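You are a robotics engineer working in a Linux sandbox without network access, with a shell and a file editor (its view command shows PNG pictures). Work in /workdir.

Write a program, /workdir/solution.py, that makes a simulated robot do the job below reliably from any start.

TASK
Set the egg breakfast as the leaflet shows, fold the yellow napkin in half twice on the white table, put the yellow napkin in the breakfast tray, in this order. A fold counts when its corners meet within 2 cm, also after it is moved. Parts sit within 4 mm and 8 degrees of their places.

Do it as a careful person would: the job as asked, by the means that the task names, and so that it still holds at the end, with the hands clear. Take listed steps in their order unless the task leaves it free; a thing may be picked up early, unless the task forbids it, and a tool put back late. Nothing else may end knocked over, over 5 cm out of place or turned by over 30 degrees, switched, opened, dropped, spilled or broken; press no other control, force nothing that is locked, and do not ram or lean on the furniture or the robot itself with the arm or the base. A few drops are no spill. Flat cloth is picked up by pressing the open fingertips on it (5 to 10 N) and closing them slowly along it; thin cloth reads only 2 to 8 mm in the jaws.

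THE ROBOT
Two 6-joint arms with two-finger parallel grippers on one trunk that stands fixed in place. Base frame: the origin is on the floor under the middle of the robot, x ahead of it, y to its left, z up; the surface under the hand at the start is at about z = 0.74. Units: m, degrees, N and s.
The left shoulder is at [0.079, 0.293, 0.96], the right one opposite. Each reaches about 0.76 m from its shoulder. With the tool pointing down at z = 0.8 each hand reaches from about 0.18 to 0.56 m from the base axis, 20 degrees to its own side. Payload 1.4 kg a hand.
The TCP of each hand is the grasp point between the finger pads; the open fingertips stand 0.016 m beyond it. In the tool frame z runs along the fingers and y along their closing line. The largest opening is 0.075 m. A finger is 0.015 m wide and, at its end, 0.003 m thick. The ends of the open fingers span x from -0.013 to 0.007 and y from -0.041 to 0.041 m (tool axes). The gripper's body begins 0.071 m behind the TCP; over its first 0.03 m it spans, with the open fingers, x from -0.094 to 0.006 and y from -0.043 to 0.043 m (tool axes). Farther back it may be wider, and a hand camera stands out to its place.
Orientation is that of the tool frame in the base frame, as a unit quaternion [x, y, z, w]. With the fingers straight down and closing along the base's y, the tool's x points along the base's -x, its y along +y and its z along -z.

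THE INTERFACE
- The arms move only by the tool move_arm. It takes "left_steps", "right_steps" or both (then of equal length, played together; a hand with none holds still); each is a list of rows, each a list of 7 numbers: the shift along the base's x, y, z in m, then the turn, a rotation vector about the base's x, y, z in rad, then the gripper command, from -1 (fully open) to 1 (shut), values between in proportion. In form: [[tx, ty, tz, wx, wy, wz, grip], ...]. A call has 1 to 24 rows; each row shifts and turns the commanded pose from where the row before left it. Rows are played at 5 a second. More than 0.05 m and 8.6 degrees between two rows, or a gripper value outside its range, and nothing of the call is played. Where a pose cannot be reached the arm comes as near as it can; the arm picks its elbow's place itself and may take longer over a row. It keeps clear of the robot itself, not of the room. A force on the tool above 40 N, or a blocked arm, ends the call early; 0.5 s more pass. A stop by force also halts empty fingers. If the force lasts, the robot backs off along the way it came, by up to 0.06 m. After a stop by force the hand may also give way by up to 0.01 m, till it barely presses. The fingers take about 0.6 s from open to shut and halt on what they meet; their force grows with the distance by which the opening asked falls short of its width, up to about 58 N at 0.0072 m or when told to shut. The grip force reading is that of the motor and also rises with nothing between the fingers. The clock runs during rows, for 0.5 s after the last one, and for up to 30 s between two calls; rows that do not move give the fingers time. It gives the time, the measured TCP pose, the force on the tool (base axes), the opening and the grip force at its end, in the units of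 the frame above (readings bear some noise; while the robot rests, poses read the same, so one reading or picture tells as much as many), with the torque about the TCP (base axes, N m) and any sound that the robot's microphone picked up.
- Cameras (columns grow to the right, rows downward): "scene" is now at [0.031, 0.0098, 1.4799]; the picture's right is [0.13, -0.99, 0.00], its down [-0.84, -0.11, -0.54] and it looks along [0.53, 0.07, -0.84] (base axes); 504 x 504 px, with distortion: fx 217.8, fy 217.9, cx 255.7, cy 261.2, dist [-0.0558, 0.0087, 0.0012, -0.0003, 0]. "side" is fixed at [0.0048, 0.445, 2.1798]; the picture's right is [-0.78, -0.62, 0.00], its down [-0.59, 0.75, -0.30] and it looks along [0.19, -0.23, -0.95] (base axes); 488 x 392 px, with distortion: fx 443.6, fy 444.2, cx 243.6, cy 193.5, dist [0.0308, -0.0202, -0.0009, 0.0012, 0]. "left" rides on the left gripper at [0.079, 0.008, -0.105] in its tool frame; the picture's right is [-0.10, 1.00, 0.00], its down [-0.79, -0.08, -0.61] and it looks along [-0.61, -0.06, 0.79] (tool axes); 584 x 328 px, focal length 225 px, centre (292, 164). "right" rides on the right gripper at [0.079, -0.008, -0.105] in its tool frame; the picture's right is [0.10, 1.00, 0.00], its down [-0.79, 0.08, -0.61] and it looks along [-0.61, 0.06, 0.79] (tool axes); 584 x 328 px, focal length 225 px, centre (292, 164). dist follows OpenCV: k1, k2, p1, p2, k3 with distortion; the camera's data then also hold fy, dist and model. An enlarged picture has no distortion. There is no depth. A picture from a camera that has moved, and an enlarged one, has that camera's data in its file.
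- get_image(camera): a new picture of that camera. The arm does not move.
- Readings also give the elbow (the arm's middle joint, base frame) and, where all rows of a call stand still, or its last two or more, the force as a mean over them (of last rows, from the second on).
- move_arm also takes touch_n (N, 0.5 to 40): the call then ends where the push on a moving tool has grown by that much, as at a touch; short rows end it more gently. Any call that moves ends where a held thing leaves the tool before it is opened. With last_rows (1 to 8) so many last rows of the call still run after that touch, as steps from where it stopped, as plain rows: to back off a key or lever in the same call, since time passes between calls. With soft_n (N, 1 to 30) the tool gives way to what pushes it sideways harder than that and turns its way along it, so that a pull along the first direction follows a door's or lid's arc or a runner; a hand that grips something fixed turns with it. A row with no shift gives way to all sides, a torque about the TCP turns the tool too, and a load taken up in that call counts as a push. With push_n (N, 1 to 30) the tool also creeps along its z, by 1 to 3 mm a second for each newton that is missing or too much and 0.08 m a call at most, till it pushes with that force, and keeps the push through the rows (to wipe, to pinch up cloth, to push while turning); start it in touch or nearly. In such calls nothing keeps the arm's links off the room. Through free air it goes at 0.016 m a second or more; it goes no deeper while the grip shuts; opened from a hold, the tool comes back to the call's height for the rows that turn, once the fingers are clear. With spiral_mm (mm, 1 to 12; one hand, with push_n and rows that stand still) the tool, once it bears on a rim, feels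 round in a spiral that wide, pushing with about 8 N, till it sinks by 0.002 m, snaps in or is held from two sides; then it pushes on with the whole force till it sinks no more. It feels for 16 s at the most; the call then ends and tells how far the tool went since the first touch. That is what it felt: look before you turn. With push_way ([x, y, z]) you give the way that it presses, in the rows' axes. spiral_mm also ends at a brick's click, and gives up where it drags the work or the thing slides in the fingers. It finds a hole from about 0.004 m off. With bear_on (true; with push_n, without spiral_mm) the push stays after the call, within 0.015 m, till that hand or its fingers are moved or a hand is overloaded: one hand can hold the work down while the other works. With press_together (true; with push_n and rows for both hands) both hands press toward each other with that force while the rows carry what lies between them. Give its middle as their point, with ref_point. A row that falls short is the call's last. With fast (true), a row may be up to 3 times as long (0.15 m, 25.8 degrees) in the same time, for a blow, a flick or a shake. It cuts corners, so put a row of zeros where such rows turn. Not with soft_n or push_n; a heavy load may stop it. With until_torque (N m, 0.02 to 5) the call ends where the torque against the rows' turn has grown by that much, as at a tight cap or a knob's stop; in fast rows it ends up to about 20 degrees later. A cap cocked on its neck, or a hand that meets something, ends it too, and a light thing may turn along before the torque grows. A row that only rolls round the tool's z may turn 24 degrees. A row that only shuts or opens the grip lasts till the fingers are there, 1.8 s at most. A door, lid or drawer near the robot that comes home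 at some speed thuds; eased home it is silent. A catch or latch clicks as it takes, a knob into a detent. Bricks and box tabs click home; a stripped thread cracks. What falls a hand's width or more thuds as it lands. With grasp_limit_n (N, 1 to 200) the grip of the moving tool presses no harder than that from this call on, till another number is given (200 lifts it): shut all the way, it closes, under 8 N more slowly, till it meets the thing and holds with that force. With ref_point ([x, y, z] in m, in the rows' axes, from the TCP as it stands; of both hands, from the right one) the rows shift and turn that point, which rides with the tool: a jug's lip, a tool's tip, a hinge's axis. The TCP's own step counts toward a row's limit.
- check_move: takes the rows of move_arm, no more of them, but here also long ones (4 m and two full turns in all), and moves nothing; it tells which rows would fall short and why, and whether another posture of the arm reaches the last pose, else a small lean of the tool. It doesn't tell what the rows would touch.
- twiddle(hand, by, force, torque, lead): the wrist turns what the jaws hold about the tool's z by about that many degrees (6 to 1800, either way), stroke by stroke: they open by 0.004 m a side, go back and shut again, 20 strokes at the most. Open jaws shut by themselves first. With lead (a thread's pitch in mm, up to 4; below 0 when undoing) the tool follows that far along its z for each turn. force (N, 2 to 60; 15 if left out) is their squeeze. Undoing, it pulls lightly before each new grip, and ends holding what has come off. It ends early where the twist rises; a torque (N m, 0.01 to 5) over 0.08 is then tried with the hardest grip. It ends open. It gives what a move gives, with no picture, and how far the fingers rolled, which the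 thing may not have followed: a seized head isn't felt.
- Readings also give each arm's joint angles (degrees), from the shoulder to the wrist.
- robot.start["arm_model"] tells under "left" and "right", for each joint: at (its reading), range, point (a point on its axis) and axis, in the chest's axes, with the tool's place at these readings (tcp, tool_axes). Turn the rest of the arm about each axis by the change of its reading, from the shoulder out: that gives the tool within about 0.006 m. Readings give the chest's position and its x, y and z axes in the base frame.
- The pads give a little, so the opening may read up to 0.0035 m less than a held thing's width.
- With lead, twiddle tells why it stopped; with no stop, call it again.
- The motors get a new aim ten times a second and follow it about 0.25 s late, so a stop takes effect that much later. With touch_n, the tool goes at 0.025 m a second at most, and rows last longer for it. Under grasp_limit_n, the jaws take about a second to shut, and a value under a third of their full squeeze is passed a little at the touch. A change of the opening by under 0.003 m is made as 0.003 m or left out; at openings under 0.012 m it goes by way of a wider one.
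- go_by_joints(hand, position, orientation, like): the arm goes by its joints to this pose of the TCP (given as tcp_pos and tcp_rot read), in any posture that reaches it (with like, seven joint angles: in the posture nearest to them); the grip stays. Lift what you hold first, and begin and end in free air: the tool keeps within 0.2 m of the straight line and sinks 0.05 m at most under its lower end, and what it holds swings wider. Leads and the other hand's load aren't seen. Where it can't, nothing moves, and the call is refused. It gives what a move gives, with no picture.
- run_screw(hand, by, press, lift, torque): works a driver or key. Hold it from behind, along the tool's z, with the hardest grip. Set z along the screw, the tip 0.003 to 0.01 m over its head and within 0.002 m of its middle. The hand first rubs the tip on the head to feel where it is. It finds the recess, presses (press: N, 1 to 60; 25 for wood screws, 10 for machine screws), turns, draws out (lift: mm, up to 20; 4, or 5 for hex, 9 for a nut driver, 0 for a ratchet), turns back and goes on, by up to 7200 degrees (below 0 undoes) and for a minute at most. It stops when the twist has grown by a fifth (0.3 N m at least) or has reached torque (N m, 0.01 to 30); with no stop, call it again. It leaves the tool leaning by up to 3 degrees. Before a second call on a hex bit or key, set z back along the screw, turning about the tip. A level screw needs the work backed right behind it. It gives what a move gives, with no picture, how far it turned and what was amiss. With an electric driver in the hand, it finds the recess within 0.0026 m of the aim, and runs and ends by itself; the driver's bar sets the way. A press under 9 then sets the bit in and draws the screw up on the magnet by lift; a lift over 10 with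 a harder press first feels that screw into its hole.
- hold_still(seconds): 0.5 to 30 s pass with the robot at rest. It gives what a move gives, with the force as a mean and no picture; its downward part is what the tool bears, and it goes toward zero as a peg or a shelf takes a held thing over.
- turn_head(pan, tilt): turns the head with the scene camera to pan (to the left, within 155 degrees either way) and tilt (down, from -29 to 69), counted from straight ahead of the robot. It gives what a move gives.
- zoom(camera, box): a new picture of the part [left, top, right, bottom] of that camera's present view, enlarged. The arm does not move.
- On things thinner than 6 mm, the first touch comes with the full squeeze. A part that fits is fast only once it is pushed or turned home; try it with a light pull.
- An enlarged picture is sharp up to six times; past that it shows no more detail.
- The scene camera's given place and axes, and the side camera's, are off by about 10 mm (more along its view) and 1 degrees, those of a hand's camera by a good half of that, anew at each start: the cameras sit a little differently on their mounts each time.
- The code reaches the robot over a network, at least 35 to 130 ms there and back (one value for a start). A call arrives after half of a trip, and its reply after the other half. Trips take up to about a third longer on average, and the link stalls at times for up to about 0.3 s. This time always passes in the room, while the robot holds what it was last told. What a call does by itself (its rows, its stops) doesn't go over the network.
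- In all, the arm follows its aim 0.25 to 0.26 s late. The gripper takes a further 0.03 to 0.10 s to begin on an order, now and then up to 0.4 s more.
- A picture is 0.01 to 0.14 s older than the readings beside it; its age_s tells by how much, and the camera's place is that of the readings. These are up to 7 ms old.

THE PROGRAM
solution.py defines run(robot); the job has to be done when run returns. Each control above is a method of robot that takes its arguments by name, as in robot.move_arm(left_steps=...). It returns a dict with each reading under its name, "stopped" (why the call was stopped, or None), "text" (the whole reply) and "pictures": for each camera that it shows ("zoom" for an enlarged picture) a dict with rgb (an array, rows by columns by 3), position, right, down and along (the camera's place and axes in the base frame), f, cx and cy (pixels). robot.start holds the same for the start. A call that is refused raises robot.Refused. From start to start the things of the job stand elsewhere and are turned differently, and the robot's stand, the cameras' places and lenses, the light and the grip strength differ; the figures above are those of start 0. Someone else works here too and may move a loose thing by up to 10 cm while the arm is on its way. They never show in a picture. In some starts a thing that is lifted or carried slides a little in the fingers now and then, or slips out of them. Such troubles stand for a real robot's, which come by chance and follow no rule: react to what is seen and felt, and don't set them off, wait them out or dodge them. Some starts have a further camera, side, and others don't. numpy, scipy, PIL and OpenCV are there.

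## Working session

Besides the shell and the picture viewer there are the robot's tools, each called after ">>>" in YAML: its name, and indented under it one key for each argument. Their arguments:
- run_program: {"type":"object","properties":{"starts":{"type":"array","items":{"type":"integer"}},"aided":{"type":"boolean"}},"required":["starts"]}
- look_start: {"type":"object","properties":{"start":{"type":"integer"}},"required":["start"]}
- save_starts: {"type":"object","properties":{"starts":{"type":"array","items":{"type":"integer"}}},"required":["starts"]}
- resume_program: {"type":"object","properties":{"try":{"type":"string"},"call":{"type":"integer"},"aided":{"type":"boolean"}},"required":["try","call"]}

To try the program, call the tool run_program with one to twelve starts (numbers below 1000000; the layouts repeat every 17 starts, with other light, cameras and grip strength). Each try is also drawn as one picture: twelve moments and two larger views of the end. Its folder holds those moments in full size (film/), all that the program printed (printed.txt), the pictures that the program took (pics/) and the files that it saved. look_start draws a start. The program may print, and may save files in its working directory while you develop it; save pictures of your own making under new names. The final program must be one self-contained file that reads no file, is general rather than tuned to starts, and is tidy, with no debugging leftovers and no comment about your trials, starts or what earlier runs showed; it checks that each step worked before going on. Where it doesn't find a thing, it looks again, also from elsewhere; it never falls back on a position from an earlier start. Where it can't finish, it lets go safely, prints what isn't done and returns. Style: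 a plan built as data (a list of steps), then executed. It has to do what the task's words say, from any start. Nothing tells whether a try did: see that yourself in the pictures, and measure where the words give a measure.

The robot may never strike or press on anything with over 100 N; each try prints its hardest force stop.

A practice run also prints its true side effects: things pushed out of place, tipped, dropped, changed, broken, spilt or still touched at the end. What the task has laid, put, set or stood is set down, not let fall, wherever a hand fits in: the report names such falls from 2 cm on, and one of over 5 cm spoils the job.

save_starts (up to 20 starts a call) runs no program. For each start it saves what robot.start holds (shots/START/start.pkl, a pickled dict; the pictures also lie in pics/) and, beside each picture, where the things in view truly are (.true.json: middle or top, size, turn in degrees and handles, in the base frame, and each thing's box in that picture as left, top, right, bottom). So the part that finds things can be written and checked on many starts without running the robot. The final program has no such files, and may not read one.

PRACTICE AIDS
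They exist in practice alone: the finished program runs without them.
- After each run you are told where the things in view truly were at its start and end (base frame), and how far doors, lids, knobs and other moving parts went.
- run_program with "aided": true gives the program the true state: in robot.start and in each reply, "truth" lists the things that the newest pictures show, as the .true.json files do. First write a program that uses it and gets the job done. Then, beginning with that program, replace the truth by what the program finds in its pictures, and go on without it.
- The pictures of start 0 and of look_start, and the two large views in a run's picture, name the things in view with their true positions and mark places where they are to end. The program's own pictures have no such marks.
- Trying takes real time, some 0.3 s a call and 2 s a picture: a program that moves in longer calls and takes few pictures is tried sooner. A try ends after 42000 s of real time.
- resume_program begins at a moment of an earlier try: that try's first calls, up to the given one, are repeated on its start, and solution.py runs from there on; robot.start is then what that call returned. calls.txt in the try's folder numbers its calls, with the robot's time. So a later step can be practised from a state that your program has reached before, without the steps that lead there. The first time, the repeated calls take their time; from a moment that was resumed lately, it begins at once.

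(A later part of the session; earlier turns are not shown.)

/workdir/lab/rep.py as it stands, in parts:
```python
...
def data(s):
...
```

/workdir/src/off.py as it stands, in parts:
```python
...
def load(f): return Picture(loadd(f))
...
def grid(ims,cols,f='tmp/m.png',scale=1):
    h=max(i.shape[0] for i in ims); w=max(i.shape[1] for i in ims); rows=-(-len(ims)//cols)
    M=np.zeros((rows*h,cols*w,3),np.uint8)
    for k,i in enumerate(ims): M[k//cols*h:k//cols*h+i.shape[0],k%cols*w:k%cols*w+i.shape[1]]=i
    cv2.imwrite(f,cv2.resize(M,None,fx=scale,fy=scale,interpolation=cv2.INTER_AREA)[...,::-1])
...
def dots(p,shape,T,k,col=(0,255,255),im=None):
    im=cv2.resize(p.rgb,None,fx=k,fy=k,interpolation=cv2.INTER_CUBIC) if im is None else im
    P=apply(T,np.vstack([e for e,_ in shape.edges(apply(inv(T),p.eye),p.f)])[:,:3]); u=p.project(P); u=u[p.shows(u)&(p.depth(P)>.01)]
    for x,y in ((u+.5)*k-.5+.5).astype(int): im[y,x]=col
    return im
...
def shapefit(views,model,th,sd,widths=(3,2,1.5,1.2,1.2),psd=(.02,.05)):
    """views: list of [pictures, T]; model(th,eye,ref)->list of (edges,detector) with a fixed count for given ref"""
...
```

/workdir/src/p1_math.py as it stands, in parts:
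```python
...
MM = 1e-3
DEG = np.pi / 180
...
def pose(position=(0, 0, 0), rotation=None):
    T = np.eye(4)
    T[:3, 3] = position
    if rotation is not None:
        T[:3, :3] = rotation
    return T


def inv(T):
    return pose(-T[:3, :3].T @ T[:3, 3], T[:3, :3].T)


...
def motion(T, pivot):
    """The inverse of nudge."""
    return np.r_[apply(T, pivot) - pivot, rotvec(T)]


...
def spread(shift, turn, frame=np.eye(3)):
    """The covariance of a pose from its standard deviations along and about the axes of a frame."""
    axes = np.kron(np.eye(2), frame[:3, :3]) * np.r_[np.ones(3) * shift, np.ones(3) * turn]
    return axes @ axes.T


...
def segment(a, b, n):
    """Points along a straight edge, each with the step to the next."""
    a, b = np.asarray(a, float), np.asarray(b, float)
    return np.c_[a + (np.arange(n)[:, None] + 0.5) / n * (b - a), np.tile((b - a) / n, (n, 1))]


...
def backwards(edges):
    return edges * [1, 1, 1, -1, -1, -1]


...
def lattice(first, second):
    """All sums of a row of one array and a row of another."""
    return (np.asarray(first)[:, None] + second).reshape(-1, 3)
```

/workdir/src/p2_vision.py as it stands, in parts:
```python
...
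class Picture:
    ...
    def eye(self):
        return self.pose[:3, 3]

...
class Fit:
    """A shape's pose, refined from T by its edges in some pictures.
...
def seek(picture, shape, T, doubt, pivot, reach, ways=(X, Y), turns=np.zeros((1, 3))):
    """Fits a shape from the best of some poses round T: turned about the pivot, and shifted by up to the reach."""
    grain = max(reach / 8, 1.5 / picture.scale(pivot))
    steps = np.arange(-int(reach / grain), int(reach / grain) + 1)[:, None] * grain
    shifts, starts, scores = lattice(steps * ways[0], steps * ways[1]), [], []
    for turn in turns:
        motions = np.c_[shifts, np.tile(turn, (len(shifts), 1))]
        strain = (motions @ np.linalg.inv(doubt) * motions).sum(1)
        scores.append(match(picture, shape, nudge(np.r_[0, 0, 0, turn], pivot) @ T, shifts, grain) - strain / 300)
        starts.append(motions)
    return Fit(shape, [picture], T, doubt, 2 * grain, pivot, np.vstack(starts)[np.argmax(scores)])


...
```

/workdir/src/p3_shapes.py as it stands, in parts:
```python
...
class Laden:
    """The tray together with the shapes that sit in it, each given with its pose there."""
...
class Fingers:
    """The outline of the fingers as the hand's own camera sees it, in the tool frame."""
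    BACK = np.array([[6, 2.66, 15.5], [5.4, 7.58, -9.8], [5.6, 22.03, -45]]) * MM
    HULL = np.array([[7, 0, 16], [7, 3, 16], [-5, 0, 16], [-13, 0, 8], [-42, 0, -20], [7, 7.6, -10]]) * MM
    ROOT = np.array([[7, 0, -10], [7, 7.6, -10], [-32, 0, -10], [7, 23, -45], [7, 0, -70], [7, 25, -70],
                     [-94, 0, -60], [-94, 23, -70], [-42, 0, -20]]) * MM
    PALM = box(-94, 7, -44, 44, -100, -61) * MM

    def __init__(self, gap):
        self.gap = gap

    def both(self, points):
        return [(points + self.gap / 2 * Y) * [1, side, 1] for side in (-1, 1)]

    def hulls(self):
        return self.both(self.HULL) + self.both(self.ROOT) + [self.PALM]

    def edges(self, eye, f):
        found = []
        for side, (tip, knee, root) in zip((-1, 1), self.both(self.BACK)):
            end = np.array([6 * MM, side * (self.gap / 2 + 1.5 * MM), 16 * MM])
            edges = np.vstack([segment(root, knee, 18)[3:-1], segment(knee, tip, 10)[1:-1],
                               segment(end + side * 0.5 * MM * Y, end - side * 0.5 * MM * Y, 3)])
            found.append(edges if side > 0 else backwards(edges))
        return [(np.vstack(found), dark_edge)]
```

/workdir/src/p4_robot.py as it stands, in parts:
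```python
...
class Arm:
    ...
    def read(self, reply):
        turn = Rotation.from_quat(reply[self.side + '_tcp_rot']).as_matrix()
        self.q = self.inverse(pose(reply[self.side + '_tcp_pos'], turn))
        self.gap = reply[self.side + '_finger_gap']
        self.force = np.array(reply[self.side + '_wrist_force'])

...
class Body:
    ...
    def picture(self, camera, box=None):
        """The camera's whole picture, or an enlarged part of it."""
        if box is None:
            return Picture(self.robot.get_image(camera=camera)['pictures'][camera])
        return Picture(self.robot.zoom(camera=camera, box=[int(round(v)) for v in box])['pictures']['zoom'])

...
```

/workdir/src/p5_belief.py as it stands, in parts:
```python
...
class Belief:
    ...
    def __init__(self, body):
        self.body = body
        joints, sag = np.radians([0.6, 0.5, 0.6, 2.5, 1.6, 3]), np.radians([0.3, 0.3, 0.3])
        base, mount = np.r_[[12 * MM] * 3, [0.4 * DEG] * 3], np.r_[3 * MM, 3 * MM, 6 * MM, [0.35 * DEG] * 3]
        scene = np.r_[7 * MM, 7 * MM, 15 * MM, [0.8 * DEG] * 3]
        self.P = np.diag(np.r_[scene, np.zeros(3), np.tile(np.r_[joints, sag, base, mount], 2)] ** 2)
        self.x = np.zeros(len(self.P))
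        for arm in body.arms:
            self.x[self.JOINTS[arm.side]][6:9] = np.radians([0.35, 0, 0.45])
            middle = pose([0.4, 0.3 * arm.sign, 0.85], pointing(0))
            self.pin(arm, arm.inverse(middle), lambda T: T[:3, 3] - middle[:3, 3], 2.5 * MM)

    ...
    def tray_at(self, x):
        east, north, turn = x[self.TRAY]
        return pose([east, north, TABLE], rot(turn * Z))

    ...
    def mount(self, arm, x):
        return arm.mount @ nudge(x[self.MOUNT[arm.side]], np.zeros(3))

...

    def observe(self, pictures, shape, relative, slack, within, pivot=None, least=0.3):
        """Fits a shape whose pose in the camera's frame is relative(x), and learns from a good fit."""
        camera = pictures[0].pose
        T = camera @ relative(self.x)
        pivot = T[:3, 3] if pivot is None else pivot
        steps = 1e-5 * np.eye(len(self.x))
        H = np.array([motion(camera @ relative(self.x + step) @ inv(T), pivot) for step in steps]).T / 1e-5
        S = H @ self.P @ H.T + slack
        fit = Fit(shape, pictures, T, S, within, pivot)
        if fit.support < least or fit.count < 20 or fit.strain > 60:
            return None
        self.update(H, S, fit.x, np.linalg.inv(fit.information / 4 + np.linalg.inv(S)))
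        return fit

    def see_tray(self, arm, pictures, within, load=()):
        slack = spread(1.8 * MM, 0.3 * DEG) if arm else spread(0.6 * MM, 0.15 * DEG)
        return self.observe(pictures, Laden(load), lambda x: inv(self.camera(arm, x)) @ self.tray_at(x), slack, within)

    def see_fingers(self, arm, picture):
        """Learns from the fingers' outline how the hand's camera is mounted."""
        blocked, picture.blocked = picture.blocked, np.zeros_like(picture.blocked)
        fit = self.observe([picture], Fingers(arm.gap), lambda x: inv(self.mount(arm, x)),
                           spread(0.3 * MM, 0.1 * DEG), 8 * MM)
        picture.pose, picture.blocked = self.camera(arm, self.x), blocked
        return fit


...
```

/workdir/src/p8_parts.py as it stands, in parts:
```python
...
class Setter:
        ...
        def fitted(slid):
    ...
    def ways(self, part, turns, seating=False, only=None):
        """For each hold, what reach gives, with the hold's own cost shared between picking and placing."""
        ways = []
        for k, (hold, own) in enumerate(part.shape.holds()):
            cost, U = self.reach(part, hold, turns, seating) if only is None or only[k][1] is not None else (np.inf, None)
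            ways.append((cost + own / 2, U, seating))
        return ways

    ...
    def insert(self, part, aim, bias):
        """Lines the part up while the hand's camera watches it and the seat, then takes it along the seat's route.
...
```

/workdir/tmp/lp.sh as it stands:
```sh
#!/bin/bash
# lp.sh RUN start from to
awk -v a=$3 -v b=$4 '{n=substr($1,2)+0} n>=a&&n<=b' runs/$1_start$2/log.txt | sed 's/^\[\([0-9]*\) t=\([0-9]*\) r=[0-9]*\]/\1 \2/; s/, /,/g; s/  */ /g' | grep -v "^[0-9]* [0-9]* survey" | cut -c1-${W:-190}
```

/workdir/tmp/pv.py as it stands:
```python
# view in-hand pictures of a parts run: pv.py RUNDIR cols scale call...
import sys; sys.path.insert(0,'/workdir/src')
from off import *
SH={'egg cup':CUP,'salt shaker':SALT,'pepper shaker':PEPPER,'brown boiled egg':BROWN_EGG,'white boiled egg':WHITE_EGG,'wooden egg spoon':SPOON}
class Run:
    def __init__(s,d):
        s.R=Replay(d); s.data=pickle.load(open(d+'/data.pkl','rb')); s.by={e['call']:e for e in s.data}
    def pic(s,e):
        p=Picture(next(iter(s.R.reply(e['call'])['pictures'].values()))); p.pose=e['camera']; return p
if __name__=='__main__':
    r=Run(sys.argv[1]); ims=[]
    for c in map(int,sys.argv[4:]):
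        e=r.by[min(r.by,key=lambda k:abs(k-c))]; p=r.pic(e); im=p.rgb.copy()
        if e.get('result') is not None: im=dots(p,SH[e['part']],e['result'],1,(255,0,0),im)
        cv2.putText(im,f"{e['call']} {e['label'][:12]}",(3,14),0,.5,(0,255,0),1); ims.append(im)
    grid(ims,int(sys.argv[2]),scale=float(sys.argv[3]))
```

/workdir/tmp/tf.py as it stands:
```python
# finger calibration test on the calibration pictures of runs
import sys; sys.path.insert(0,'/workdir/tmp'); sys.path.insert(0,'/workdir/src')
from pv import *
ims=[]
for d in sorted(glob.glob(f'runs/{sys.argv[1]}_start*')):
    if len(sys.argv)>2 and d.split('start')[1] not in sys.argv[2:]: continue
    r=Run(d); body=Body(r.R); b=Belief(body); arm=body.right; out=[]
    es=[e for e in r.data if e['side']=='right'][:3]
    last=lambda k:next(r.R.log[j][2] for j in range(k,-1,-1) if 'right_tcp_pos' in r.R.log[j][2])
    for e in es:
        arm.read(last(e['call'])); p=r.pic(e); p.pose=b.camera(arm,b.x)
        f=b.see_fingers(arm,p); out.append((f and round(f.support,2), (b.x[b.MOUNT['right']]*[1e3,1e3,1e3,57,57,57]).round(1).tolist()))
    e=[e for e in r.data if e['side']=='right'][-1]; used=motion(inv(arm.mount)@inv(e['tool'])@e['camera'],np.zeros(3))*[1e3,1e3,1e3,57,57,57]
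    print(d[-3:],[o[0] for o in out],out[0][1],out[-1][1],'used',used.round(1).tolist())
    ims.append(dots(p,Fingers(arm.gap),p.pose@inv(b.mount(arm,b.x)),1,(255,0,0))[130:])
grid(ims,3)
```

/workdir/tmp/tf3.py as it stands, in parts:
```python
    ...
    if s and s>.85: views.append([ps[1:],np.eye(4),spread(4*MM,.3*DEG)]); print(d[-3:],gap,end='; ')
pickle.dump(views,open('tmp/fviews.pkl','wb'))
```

View /workdir/tmp/m.png

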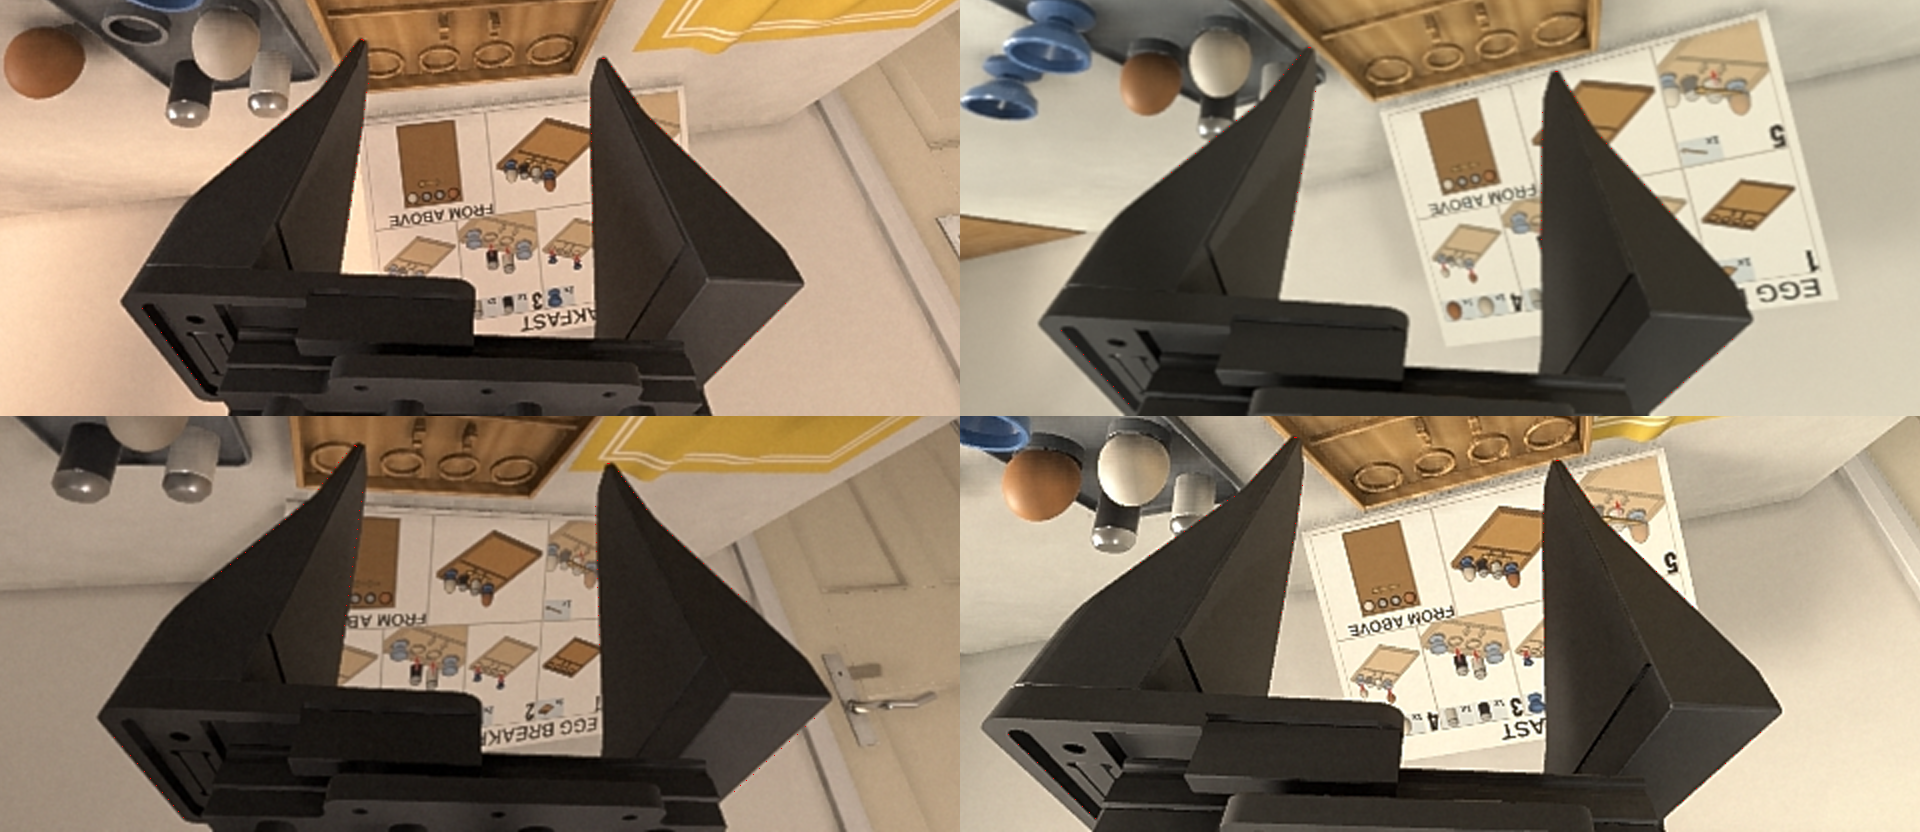

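```bash
cd /workdir && cat > tmp/tf4.py <<'E'
import sys; sys.path.insert(0,'/workdir/tmp')
from tf2 import *
views=pickle.load(open('tmp/fviews.pkl','rb')); F=Fingers(.075)
def model(th,eye,ref):
    found=[F.edges(eye,0)[0][0]]
    for side in (-1,1):
        P=lambda x,y,z:np.array([x,side*(37.5+y),z])*MM
        e=[segment(P(-6+th[0],th[1],13),P(-42+th[2],th[3],-20),16)]
        y,z=th[4:6] if side>0 else th[6:8]
        e.append(segment(P(-22,y,z),P(2,y+th[8],z),10))
        e=np.vstack(e); found.append(e if side>0 else backwards(e))
    return [(np.vstack(found),dark_edge)]
for v in views: v[2]=spread(4*MM,.12*DEG)
th=shapefit(views,model,[-1,-.3,2.4,1.9,22.7,-61.8,22.4,-67.4,.3],[2,2,4,2,3,3,3,3,1],widths=(8,6,5,4,3,2,1.5,1.2,1.2))
print(np.array([motion(v[1],np.zeros(3))*[1e3,1e3,1e3,57,57,57] for v in views]).round(1))
class M:
    def edges(s,eye,f): return model(th,eye,th)
grid([dots(v[0][1],M(),v[1],2,(255,0,0))[240:,100:1060] for v in [views[k] for k in (2,13,14,17)]],2)
E
python3 tmp/tf4.py
```

```text
rms px 0.365 
 th [ -0.6   -0.34   0.12   2.43  21.09 -63.03  24.48 -66.35   0.28] 
 sd [0.83 0.18 0.7  0.16 0.51 0.35 0.41 0.29 0.05]
[[-0.1 -0.   0.5 -0.1  0.1 -0.2]
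 [-0.1  0.2  0.4 -0.3  0.2  0.1]
 [ 0.  -1.  -0.9  0.5 -0.3 -0.8]
 [-0.1 -0.1  0.1  0.1 -0.2  0. ]
 [-0.2  0.   0.1 -0.1 -0.2  0. ]
 [-0.1  0.1  0.4 -0.2  0.1 -0. ]
 [ 0.2 -0.  -1.1  0.  -0.4  0. ]
 [ 0.1 -0.8  0.1 -0.4  0.4 -1.3]
 [-0.3  0.2  0.9 -0.5  0.2 -0.2]
 [ 0.  -0.2  0.  -0.3  0.1 -0.5]
 [ 0.2 -0.2 -0.9 -0.5 -0.2 -0.5]
 [-0.  -0.2  1.1 -0.5  0.7 -0.5]
 [ 0.1 -0.2 -1.1 -0.  -0.4 -0.2]
 [-0.5 -0.8  0.6 -0.3 -0.3 -1.2]
 [-0.1 -0.9 -0.6 -0.2 -0.4 -1.2]
 [-0.1  0.1 -0.3 -0.4 -0.4 -0.2]
 [-0.1 -0.   0.2 -0.3 -0.1 -0.3]
 [ 0.1 -0.9 -0.2 -0.3  0.2 -1.4]
 [-0.1  0.2  0.4 -0.3 -0.1 -0.1]
 [-0.1 -0.1  0.1 -0.5  0.  -0.4]
 [ 0.  -0.2 -0.2 -0.  -0.1 -0.2]
 [-0.2  0.1  0.3 -0.2 -0.2 -0.1]]
```

View /workdir/tmp/m.png

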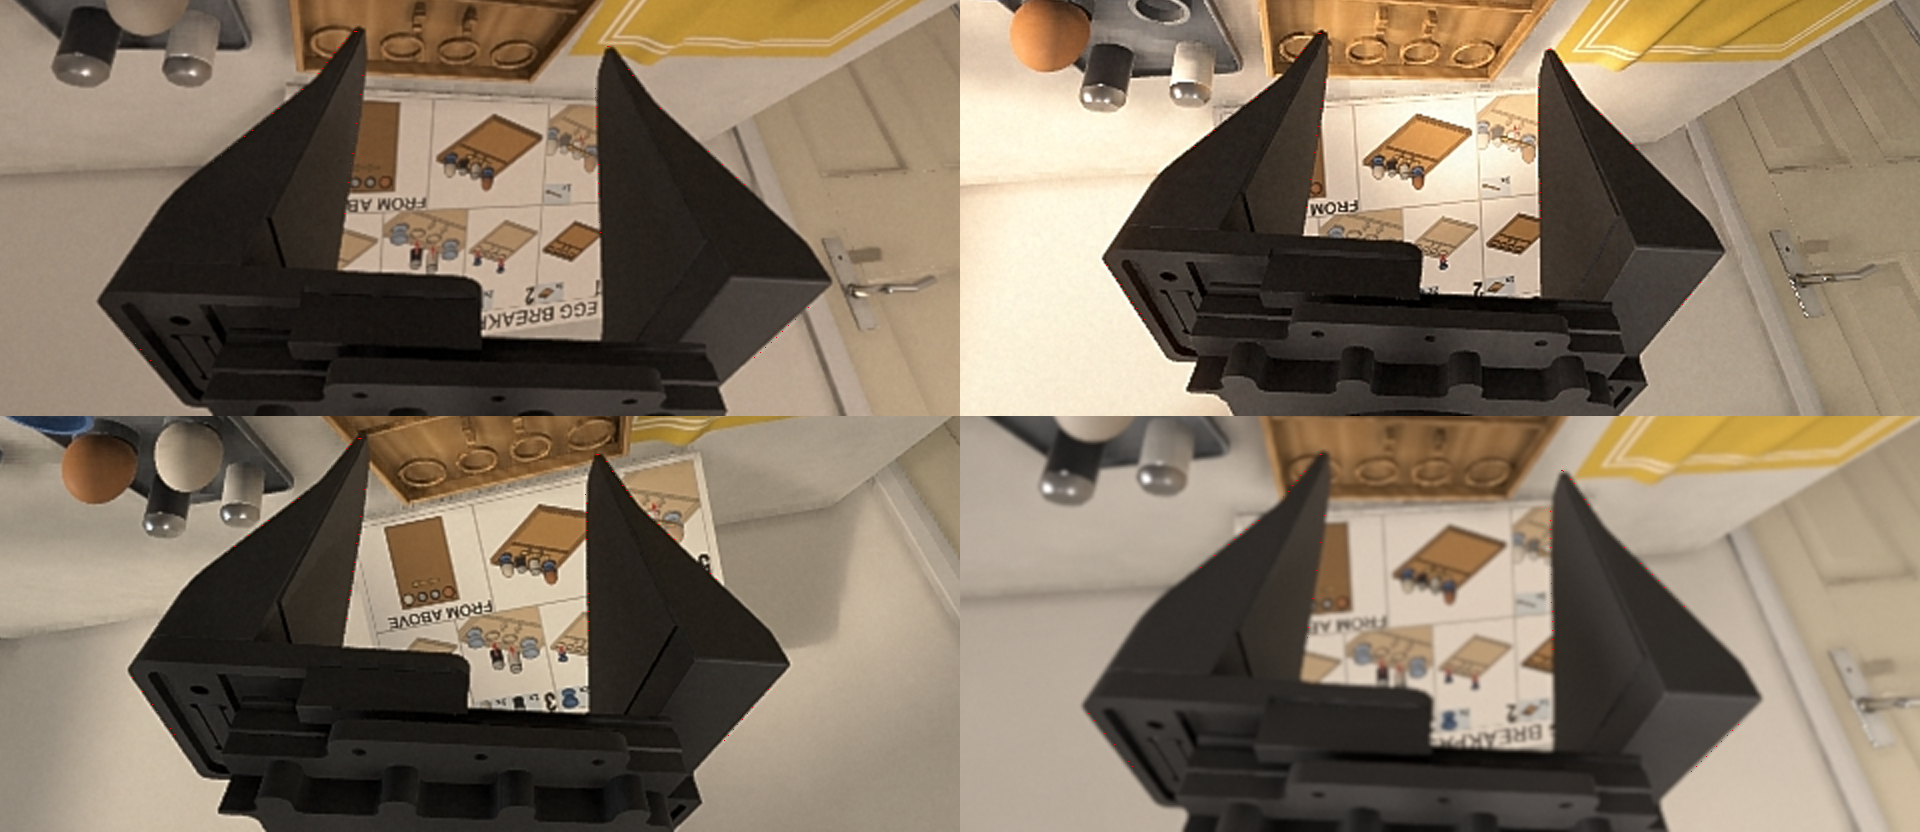

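```bash
cd /workdir && W=150 tmp/lp.sh 027 108 278 340 | grep -v follow; W=150 tmp/lp.sh 027 104 160 198 | grep -E "insert|picked"; W=150 tmp/lp.sh 027 118 208 246 | grep -E "insert|picked";  W=150 tmp/lp.sh 027 118 150 182 | grep -E "check|judge|survey"; grep -h "insert" runs/027_start1{02,03,05,11,15,10}/log.txt | awk '{print $5,$7}' | tr '\n' ';'; python3 - <<'E'
import pickle
for s in (102,107,110,116,118):
    d=pickle.load(open(f'runs/027_start{s}/data.pkl','rb')); print(s,[d[-1]['truth'][n][0]['size'] for n in ('brown boiled egg','white boiled egg','egg cup')])
E
grep -n "def lattice" -A4 src/p1*.py
```

```text
280 499 inspect [0.92] err[-3.4,-3.2,2.7] tilt 0/0 
299 531 picked gap 9.0 tilt 1 q [-28,29,119,30,0,64] place q [13,40,109,4,-6,104] 
302 536 sight [0.66,0.77] T0.58 err[0.7,0.4,2.3] tilt 25/25 off[6.7,0.6,16.8] 25d held[-0.4,-0.2,15.8] true[6.0,0.2,14.5]
305 539 sight [0.78] T0.57 err[0.9,-1.1,1.6] tilt 27/27 off[2.9,0.1,14.1] 27d held[-1.2,-0.2,15.7] true[2.0,1.2,12.5]
308 541 sight [0.77,0.78] T0.57 err[1.7,0.4,1.3] tilt 26/27 off[2.7,0.6,13.8] 26d held[-1.4,-0.2,15.7] true[1.0,0.2,12.5]
309 545 insert 0 high 3.1 [-1.0,-0.8,4.5] 28 2
312 547 sight [0.75,0.72] T0.48 err[0.2,-3.4,3.3] tilt 28/28 off[-1.8,-1.2,30.8] 28d held[-0.2,-0.1,16.0] true[-2.0,2.2,27.5]
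315 549 sight [0.81] T0.52 err[1.0,-1.5,2.5] tilt 27/28 off[2.0,4.7,15.0] 27d held[-0.9,-0.2,15.9] true[1.0,6.2,12.5]
318 551 sight [0.76,0.8] T0.48 err[0.1,-2.0,2.8] tilt 27/28 off[1.1,3.2,20.3] 27d held[-0.6,-0.1,15.9] true[1.0,5.2,17.5]
319 554 insert -2.5 high 5.3 [0.0,5.2,5.5] 28 1
322 556 sight [0.76,0.8] T0.44 err[-1.1,-7.7,4.7] tilt 29/29 off[-2.1,0.5,33.2] 29d held[-0.2,-0.1,16.2] true[-1.0,8.2,28.5]
325 558 sight [0.8] T0.44 err[0.1,-8.7,5.5] tilt 27/27 off[-0.9,3.5,19.0] 27d held[-1.2,-0.2,15.9] true[-1.0,12.2,13.5]
326 562 insert 2.5 high 10.5 [0.0,12.2,7.5] 28 0
329 564 sight [0.77,0.8] T0.51 err[0.1,-1.6,2.0] tilt 28/29 off[-0.9,13.6,29.5] 28d held[-0.0,-0.1,16.2] true[-1.0,15.2,27.5]
332 566 sight [0.73,0.81] T0.47 err[0.2,-3.1,2.9] tilt 27/27 off[1.2,1.1,16.4] 27d held[-1.2,-0.3,16.1] true[1.0,4.2,13.5]
333 570 insert -1.0 high 3.7 [0.0,0.2,2.5] 27 0
340 580 judge wooden 0.53 [0.2,0.5,2.6,0.8,0.6,0.1] [0.0,1.2,0.5] 0 0
340 580 check [0.79,0.9] T0.69 err[0.2,-0.7,2.1] tilt 1/0 
340 580 RESULT wooden egg spoon True [0.0,1.2,0.5] 0 0 tray [0.458,-0.163]
167 281 picked gap 9.0 tilt 12 q [-19,31,116,31,-9,72] place q [15,54,77,31,-13,98] 
174 292 insert 0 high 5.0 [-0.9,2.6,4.5] 21 -1
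190 305 insert -2.5 high 2.4 [-0.2,-0.5,2.5] 20 0
215 342 picked gap 8.9 tilt 12 q [-30,27,122,23,-12,58] place q [8,44,95,18,-17,98] 
225 355 insert 0 high 5.9 [0.1,4.3,5.5] 22 -1
232 362 insert -2.5 high 5.9 [1.1,4.3,5.5] 22 0
239 369 insert 2.5 high 3.5 [1.3,-0.7,2.5] 22 0
158 260 check [0.56,0.53] T0.71 err[0.5,1.2,-0.2] tilt 0/1 
181 297 judge white 0.87 [-0.1,0.9,0.5,-6.7,-1.9,-11.1] [0.3,1.2,0.2] 1 17
181 297 check [0.51,0.53] T0.70 err[-0.4,-0.3,0.3] tilt 7/1 
0 0.9;0 0.0;0 -1.2;0 -1.3;0 -1.4;0 0.6;0 -0.1;0 -0.1;0 1.4;0 -2.7;0 -1.5;0 -1.4;0 1.1;0 0.8;0 0.7;0 1.6;0 -0.2;0 -1.4;0 -0.9;0 -1.1;0 2.2;0 0.4;0 0.2;0 -2.3;0 -0.6;0 -1.3;0 -0.3;0 1.1;0 0.8;0 0.9;0 -0.9;0 -0.6;0 0.7;0 -1.1;0 1.8;0 -0.8;0 -0.4;0 -1.2;0 -1.7;0 -0.7;0 5.8;-2.5 7.0;2.5 7.3;-1.0 7.4;0 2.4;0 -1.4;102 [[0.042, 0.042, 0.057], [0.042, 0.042, 0.057], [0.047, 0.047, 0.042]]
107 [[0.042, 0.042, 0.057], [0.042, 0.042, 0.057], [0.047, 0.047, 0.042]]
110 [[0.042, 0.042, 0.057], [0.042, 0.042, 0.057], [0.047, 0.047, 0.042]]
116 [[0.042, 0.042, 0.057], [0.042, 0.042, 0.057], [0.047, 0.047, 0.042]]
118 [[0.042, 0.042, 0.057], [0.042, 0.042, 0.057], [0.047, 0.047, 0.042]]
139:def lattice(first, second):
140-    """All sums of a row of one array and a row of another."""
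141-    return (np.asarray(first)[:, None] + second).reshape(-1, 3)
142-
```

```bash
cd /workdir && cp -r src tmp/src_bak_ctx14 && python3 - <<'E'
import re
def sub(f,a,b):
    s=open(f).read(); assert s.count(a)==1,(f,a,s.count(a)); open(f,'w').write(s.replace(a,b))
import glob
P={int(f[5]):f for f in glob.glob('src/p[0-9]_*.py')}
sub(P[1],'''def lattice(first, second):
    """All sums of a row of one array and a row of another."""
    return (np.asarray(first)[:, None] + second).reshape(-1, 3)''','''def lattice(rows, *others):
    """All sums of one row from each of some arrays."""
    return (np.asarray(rows)[:, None] + (lattice(*others) if others else 0 * X)).reshape(-1, 3)''')
sub(P[2],"lattice(steps * ways[0], steps * ways[1]), [], []","lattice(*(steps * way for way in ways)), [], []")
sub(P[3],'''    HULL = np.array([[7, 0, 16]''','''    FRONT = np.array([[-6.8, -0.3, 13], [-41, 2.2, -20]]) * MM
    HULL = np.array([[7, 0, 16]''')
sub(P[3],"for side, (tip, knee, root) in zip((-1, 1), self.both(self.BACK)):","for side, (tip, knee, root), front in zip((-1, 1), self.both(self.BACK), self.both(self.FRONT)):")
sub(P[3],"end - side * 0.5 * MM * Y, 3)])","end - side * 0.5 * MM * Y, 3), segment(*front, 14)])")
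sub(P[5],'''    def observe(self, pictures, shape, relative, slack, within, pivot=None, least=0.3):
        """Fits a shape whose pose in the camera's frame is relative(x), and learns from a good fit."""
        camera = pictures[0].pose
        T = camera @ relative(self.x)
        pivot = T[:3, 3] if pivot is None else pivot
        steps = 1e-5 * np.eye(len(self.x))
        H = np.array([motion(camera @ relative(self.x + step) @ inv(T), pivot) for step in steps]).T / 1e-5
        S = H @ self.P @ H.T + slack
        fit = Fit(shape, pictures, T, S, within, pivot)
''','''    def observe(self, camera, relative, slack, fitted, least):
        """Learns from a good fit of a shape whose pose in the camera's frame is relative(x)."""
        T = camera @ relative(self.x)
        steps = 1e-5 * np.eye(len(self.x))
        H = np.array([motion(camera @ relative(self.x + step) @ inv(T), T[:3, 3]) for step in steps]).T / 1e-5
        S = H @ self.P @ H.T + slack
        fit = fitted(T, S)
''')
sub(P[5],'''        return self.observe(pictures, Laden(load), lambda x: inv(self.camera(arm, x)) @ self.tray_at(x), slack, within)''',
'''        return self.observe(pictures[0].pose, lambda x: inv(self.camera(arm, x)) @ self.tray_at(x), slack,
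                            lambda T, doubt: Fit(Laden(load), pictures, T, doubt, within), 0.3)''')
sub(P[5],'''        fit = self.observe([picture], Fingers(arm.gap), lambda x: inv(self.mount(arm, x)),
                           spread(0.3 * MM, 0.1 * DEG), 8 * MM)
''','''        ways = (picture.pose[:3, :3] * [1, 1, 2.5]).T
        fit = self.observe(picture.pose, lambda x: inv(self.mount(arm, x)), spread(0.3 * MM, 0.1 * DEG),
                           lambda T, doubt: seek(picture, Fingers(arm.gap), T, doubt, T[:3, 3], 10 * MM, ways), 0.65)
''')
sub(P[5],"np.r_[3 * MM, 3 * MM, 6 * MM, [0.35 * DEG] * 3]","np.r_[3 * MM, 3 * MM, 8 * MM, [0.45 * DEG] * 3]")
E
python3 tmp/tf.py 027; python3 tmp/tf.py 026;  python3 tmp/tf.py 025
```

```text
102 [0.87, 0.91, 0.9] [2.4, 3.1, 8.7, 0.2, 0.1, -0.0] [2.4, 3.4, 8.8, 0.4, 0.1, 0.0] used [2.0, 3.8, 6.9, 0.2, 0.3, 0.1]
103 [0.92, 0.95, 0.9] [1.9, 2.1, -18.7, -0.0, 0.1, 0.0] [2.1, 2.4, -19.0, 0.1, 0.1, 0.0] used [2.1, 2.4, -20.3, -0.1, -0.0, -0.0]
104 [0.96, 0.94, 0.94] [-0.3, 3.6, -7.4, -0.1, 0.0, 0.0] [-0.3, 3.9, -7.6, -0.1, 0.0, 0.0] used [-0.4, 4.3, -9.3, -0.2, 0.1, 0.1]
105 [0.92, 0.94, 0.93] [-0.9, 2.3, -1.8, 0.1, -0.1, 0.0] [-0.7, 2.5, -1.8, 0.2, -0.2, 0.0] used [-0.6, 2.9, -3.7, 0.1, -0.2, -0.0]
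107 [0.92, 0.89, 0.94] [6.6, 1.3, 10.8, -0.1, 0.2, -0.3] [6.8, 1.0, 11.0, -0.1, 0.1, -0.3] used [3.5, -3.8, 9.8, -0.3, -0.3, 0.0]
108 [0.93, 0.92, 0.93] [-5.8, 2.5, 5.9, -0.0, -0.4, -0.0] [-5.9, 2.6, 5.8, 0.0, -0.4, -0.1] used [-5.3, 3.1, 4.3, -0.0, -0.7, -0.3]
110 [0.87, 0.91, 0.89] [0.3, -2.4, -5.4, 0.2, -0.0, -0.1] [0.4, -2.4, -5.2, 0.2, -0.1, -0.2] used [1.3, -2.4, -6.8, -0.0, -0.6, -0.4]
111 [0.93, 0.93, 0.91] [-2.3, 0.3, -5.1, 0.0, -0.1, 0.1] [-2.1, 0.3, -5.3, 0.0, -0.2, 0.2] used [-2.8, 0.3, -6.6, -0.2, 0.1, 0.2]
112 [0.92, 0.92, 0.91] [-4.6, -3.8, -4.3, 0.2, -0.3, 0.1] [-4.5, -3.8, -4.2, 0.2, -0.3, 0.1] used [-0.5, 1.0, -3.3, -0.1, 0.1, -0.2]
115 [0.92, 0.93, 0.96] [-0.6, -1.5, -0.8, 0.1, -0.2, -0.2] [-0.5, -1.5, -0.7, 0.2, -0.2, -0.4] used [-0.2, -0.6, -3.5, 0.2, -0.3, -0.4]
116 [0.92, 0.9, 0.94] [2.1, 1.4, 6.6, -0.0, 0.2, 0.1] [2.0, 1.4, 6.7, -0.0, 0.2, 0.0] used [2.4, 2.0, 4.1, -0.2, 0.1, 0.1]
118 [0.88, 0.91, 0.9] [1.1, -1.8, -5.7, 0.1, 0.1, 0.1] [1.1, -1.5, -5.4, 0.3, 0.1, 0.2] used [1.4, -0.9, -7.3, 0.3, -0.0, 0.1]
100 [0.89, 0.91, 0.94] [-0.2, -2.7, -5.8, 0.1, 0.1, 0.3] [-0.2, -3.0, -5.5, 0.1, 0.2, 0.5] used [-0.8, -2.8, -7.3, -0.2, 0.4, 0.4]
101 [0.89, 0.9, 0.91] [3.3, -6.2, -2.4, 0.3, -0.1, -0.5] [3.2, -6.4, -2.3, 0.2, -0.2, -0.7] used [3.7, -6.3, -4.3, -0.0, -0.3, -0.6]
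t85 [0.88, 0.91, 0.91] [-0.9, 0.8, 1.2, 0.0, 0.1, 0.4] [-0.9, 0.8, 1.2, 0.1, 0.2, 0.5] used [-0.8, 0.4, 1.9, 0.0, 0.1, 0.3]
t87 [0.9, 0.86, 0.92] [4.0, 1.1, 5.3, -0.1, 0.3, 0.0] [4.0, 1.0, 5.7, -0.1, 0.3, 0.0] used [4.2, 2.4, 2.8, 0.1, 0.3, 0.1]
t88 [0.88, 0.92, 0.93] [3.1, -1.5, -3.0, 0.1, 0.2, 0.1] [3.1, -1.5, -2.8, 0.1, 0.2, 0.1] used [3.5, -0.0, -3.9, 0.7, 0.0, 0.0]
t89 [0.91, 0.91, 0.94] [-1.7, -0.8, -8.3, 0.2, 0.0, 0.2] [-1.6, -0.6, -8.2, 0.3, 0.0, 0.2] used [-2.0, -0.2, -10.3, 0.2, 0.1, 0.3]
t91 [0.91, 0.92, 0.93] [3.0, 0.4, 4.9, 0.1, 0.2, -0.1] [3.0, 0.5, 5.0, 0.2, 0.2, -0.1] used [2.9, 1.1, 4.5, 0.6, 0.3, -0.0]
t93 [0.89, 0.91, 0.9] [-2.5, -1.7, -10.4, 0.1, -0.2, -0.1] [-2.4, -1.8, -10.4, 0.1, -0.2, -0.1] used [-2.8, -0.3, -15.7, -0.0, -0.1, -0.1]
t94 [0.93, 0.93, 0.9] [-0.9, 2.4, -5.7, -0.1, -0.1, 0.1] [-0.7, 2.5, -5.9, -0.1, -0.2, 0.1] used [-0.5, 2.5, -9.0, -0.6, -0.3, -0.0]
t95 [0.89, 0.93, 0.91] [2.8, -0.1, 1.7, 0.1, 0.1, 0.1] [2.9, 0.0, 1.8, 0.2, 0.2, 0.2] used [2.8, 0.2, -0.4, -0.1, 0.2, 0.1]
t98 [0.89, 0.89, 0.93] [-2.7, 1.5, 3.0, 0.2, -0.1, -0.0] [-2.8, 1.9, 3.0, 0.4, -0.2, -0.1] used [-2.7, 3.0, -1.5, 0.2, -0.1, -0.0]
t99 [0.92, 0.88, 0.92] [0.3, 3.9, 2.0, -0.2, 0.1, 0.1] [0.2, 3.9, 1.9, -0.3, 0.1, 0.0] used [-0.7, 3.3, 2.0, -0.5, 0.5, 0.2]
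t68 [0.89, 0.91, 0.9] [5.9, -2.8, -4.0, 0.1, 0.3, -0.0] [6.1, -3.0, -3.8, 0.1, 0.2, 0.0] used [6.8, -2.7, -6.7, -0.2, -0.2, -0.1]
t69 [0.91, 0.94, 0.91] [3.7, -2.3, -7.2, 0.2, 0.2, 0.0] [3.8, -2.3, -7.2, 0.2, 0.2, 0.1] used [3.8, -2.4, -9.2, -0.2, 0.2, 0.0]
t70 [0.94, 0.92, 0.94] [-2.8, 3.7, -0.0, -0.2, -0.2, 0.1] [-2.8, 3.8, -0.1, -0.1, -0.2, 0.1] used [-3.2, 4.9, -3.7, -0.2, -0.2, 0.1]
t72 [0.86, 0.91, 0.88] [10.6, -2.1, -10.5, 0.3, 0.3, -0.7] [11.0, -1.8, -10.7, 0.5, 0.1, -0.9] used [4.9, 4.2, -12.5, -0.0, 0.2, 0.6]
t76 [0.88, 0.93, 0.91] [-3.4, -6.7, -5.4, 0.4, -0.3, -0.0] [-3.4, -6.9, -5.2, 0.4, -0.3, -0.1] used [-1.0, -3.7, -5.4, 0.2, -0.0, -0.3]
t77 [0.9, 0.92, 0.89] [-1.5, 4.4, -0.2, -0.0, -0.1, 0.1] [-1.5, 4.6, -0.2, 0.1, -0.1, 0.1] used [-1.6, 5.6, -3.6, -0.0, -0.2, 0.1]
t78 [0.9, 0.93, 0.88] [-1.2, -0.1, 5.8, 0.1, -0.2, -0.1] [-1.3, -0.2, 5.9, 0.0, -0.1, 0.0] used [-1.2, -0.4, 2.5, -0.7, -0.2, -0.1]
t79 [0.91, 0.92, 0.91] [-4.0, -7.6, -11.7, 0.5, -0.2, 0.1] [-3.8, -7.5, -11.8, 0.6, -0.3, 0.1] used [3.6, 1.1, -13.1, 0.3, -0.1, -0.5]
t81 [0.92, 0.94, 0.95] [1.9, 2.1, 1.0, 0.0, -0.0, -0.3] [2.1, 2.2, 1.0, 0.1, -0.1, -0.4] used [2.3, 2.5, -2.5, -0.4, -0.2, -0.3]
t82 [0.94, 0.92, 0.94] [4.5, -0.2, -5.7, -0.0, 0.2, 0.0] [4.7, -0.3, -5.9, -0.1, 0.2, 0.0] used [4.7, 0.2, -8.5, -0.3, 0.2, 0.1]
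t83 [0.93, 0.93, 0.94] [3.2, 0.0, 4.4, 0.0, 0.0, -0.4] [3.3, -0.1, 4.4, -0.0, -0.1, -0.5] used [3.9, 0.6, 0.6, -0.3, -0.4, -0.4]
t84 [0.92, 0.94, 0.91] [1.4, 1.4, -7.3, 0.0, -0.1, -0.5] [1.6, 1.5, -7.4, 0.0, -0.2, -0.6] used [2.1, 2.0, -7.6, 0.2, -0.3, -0.5]
```

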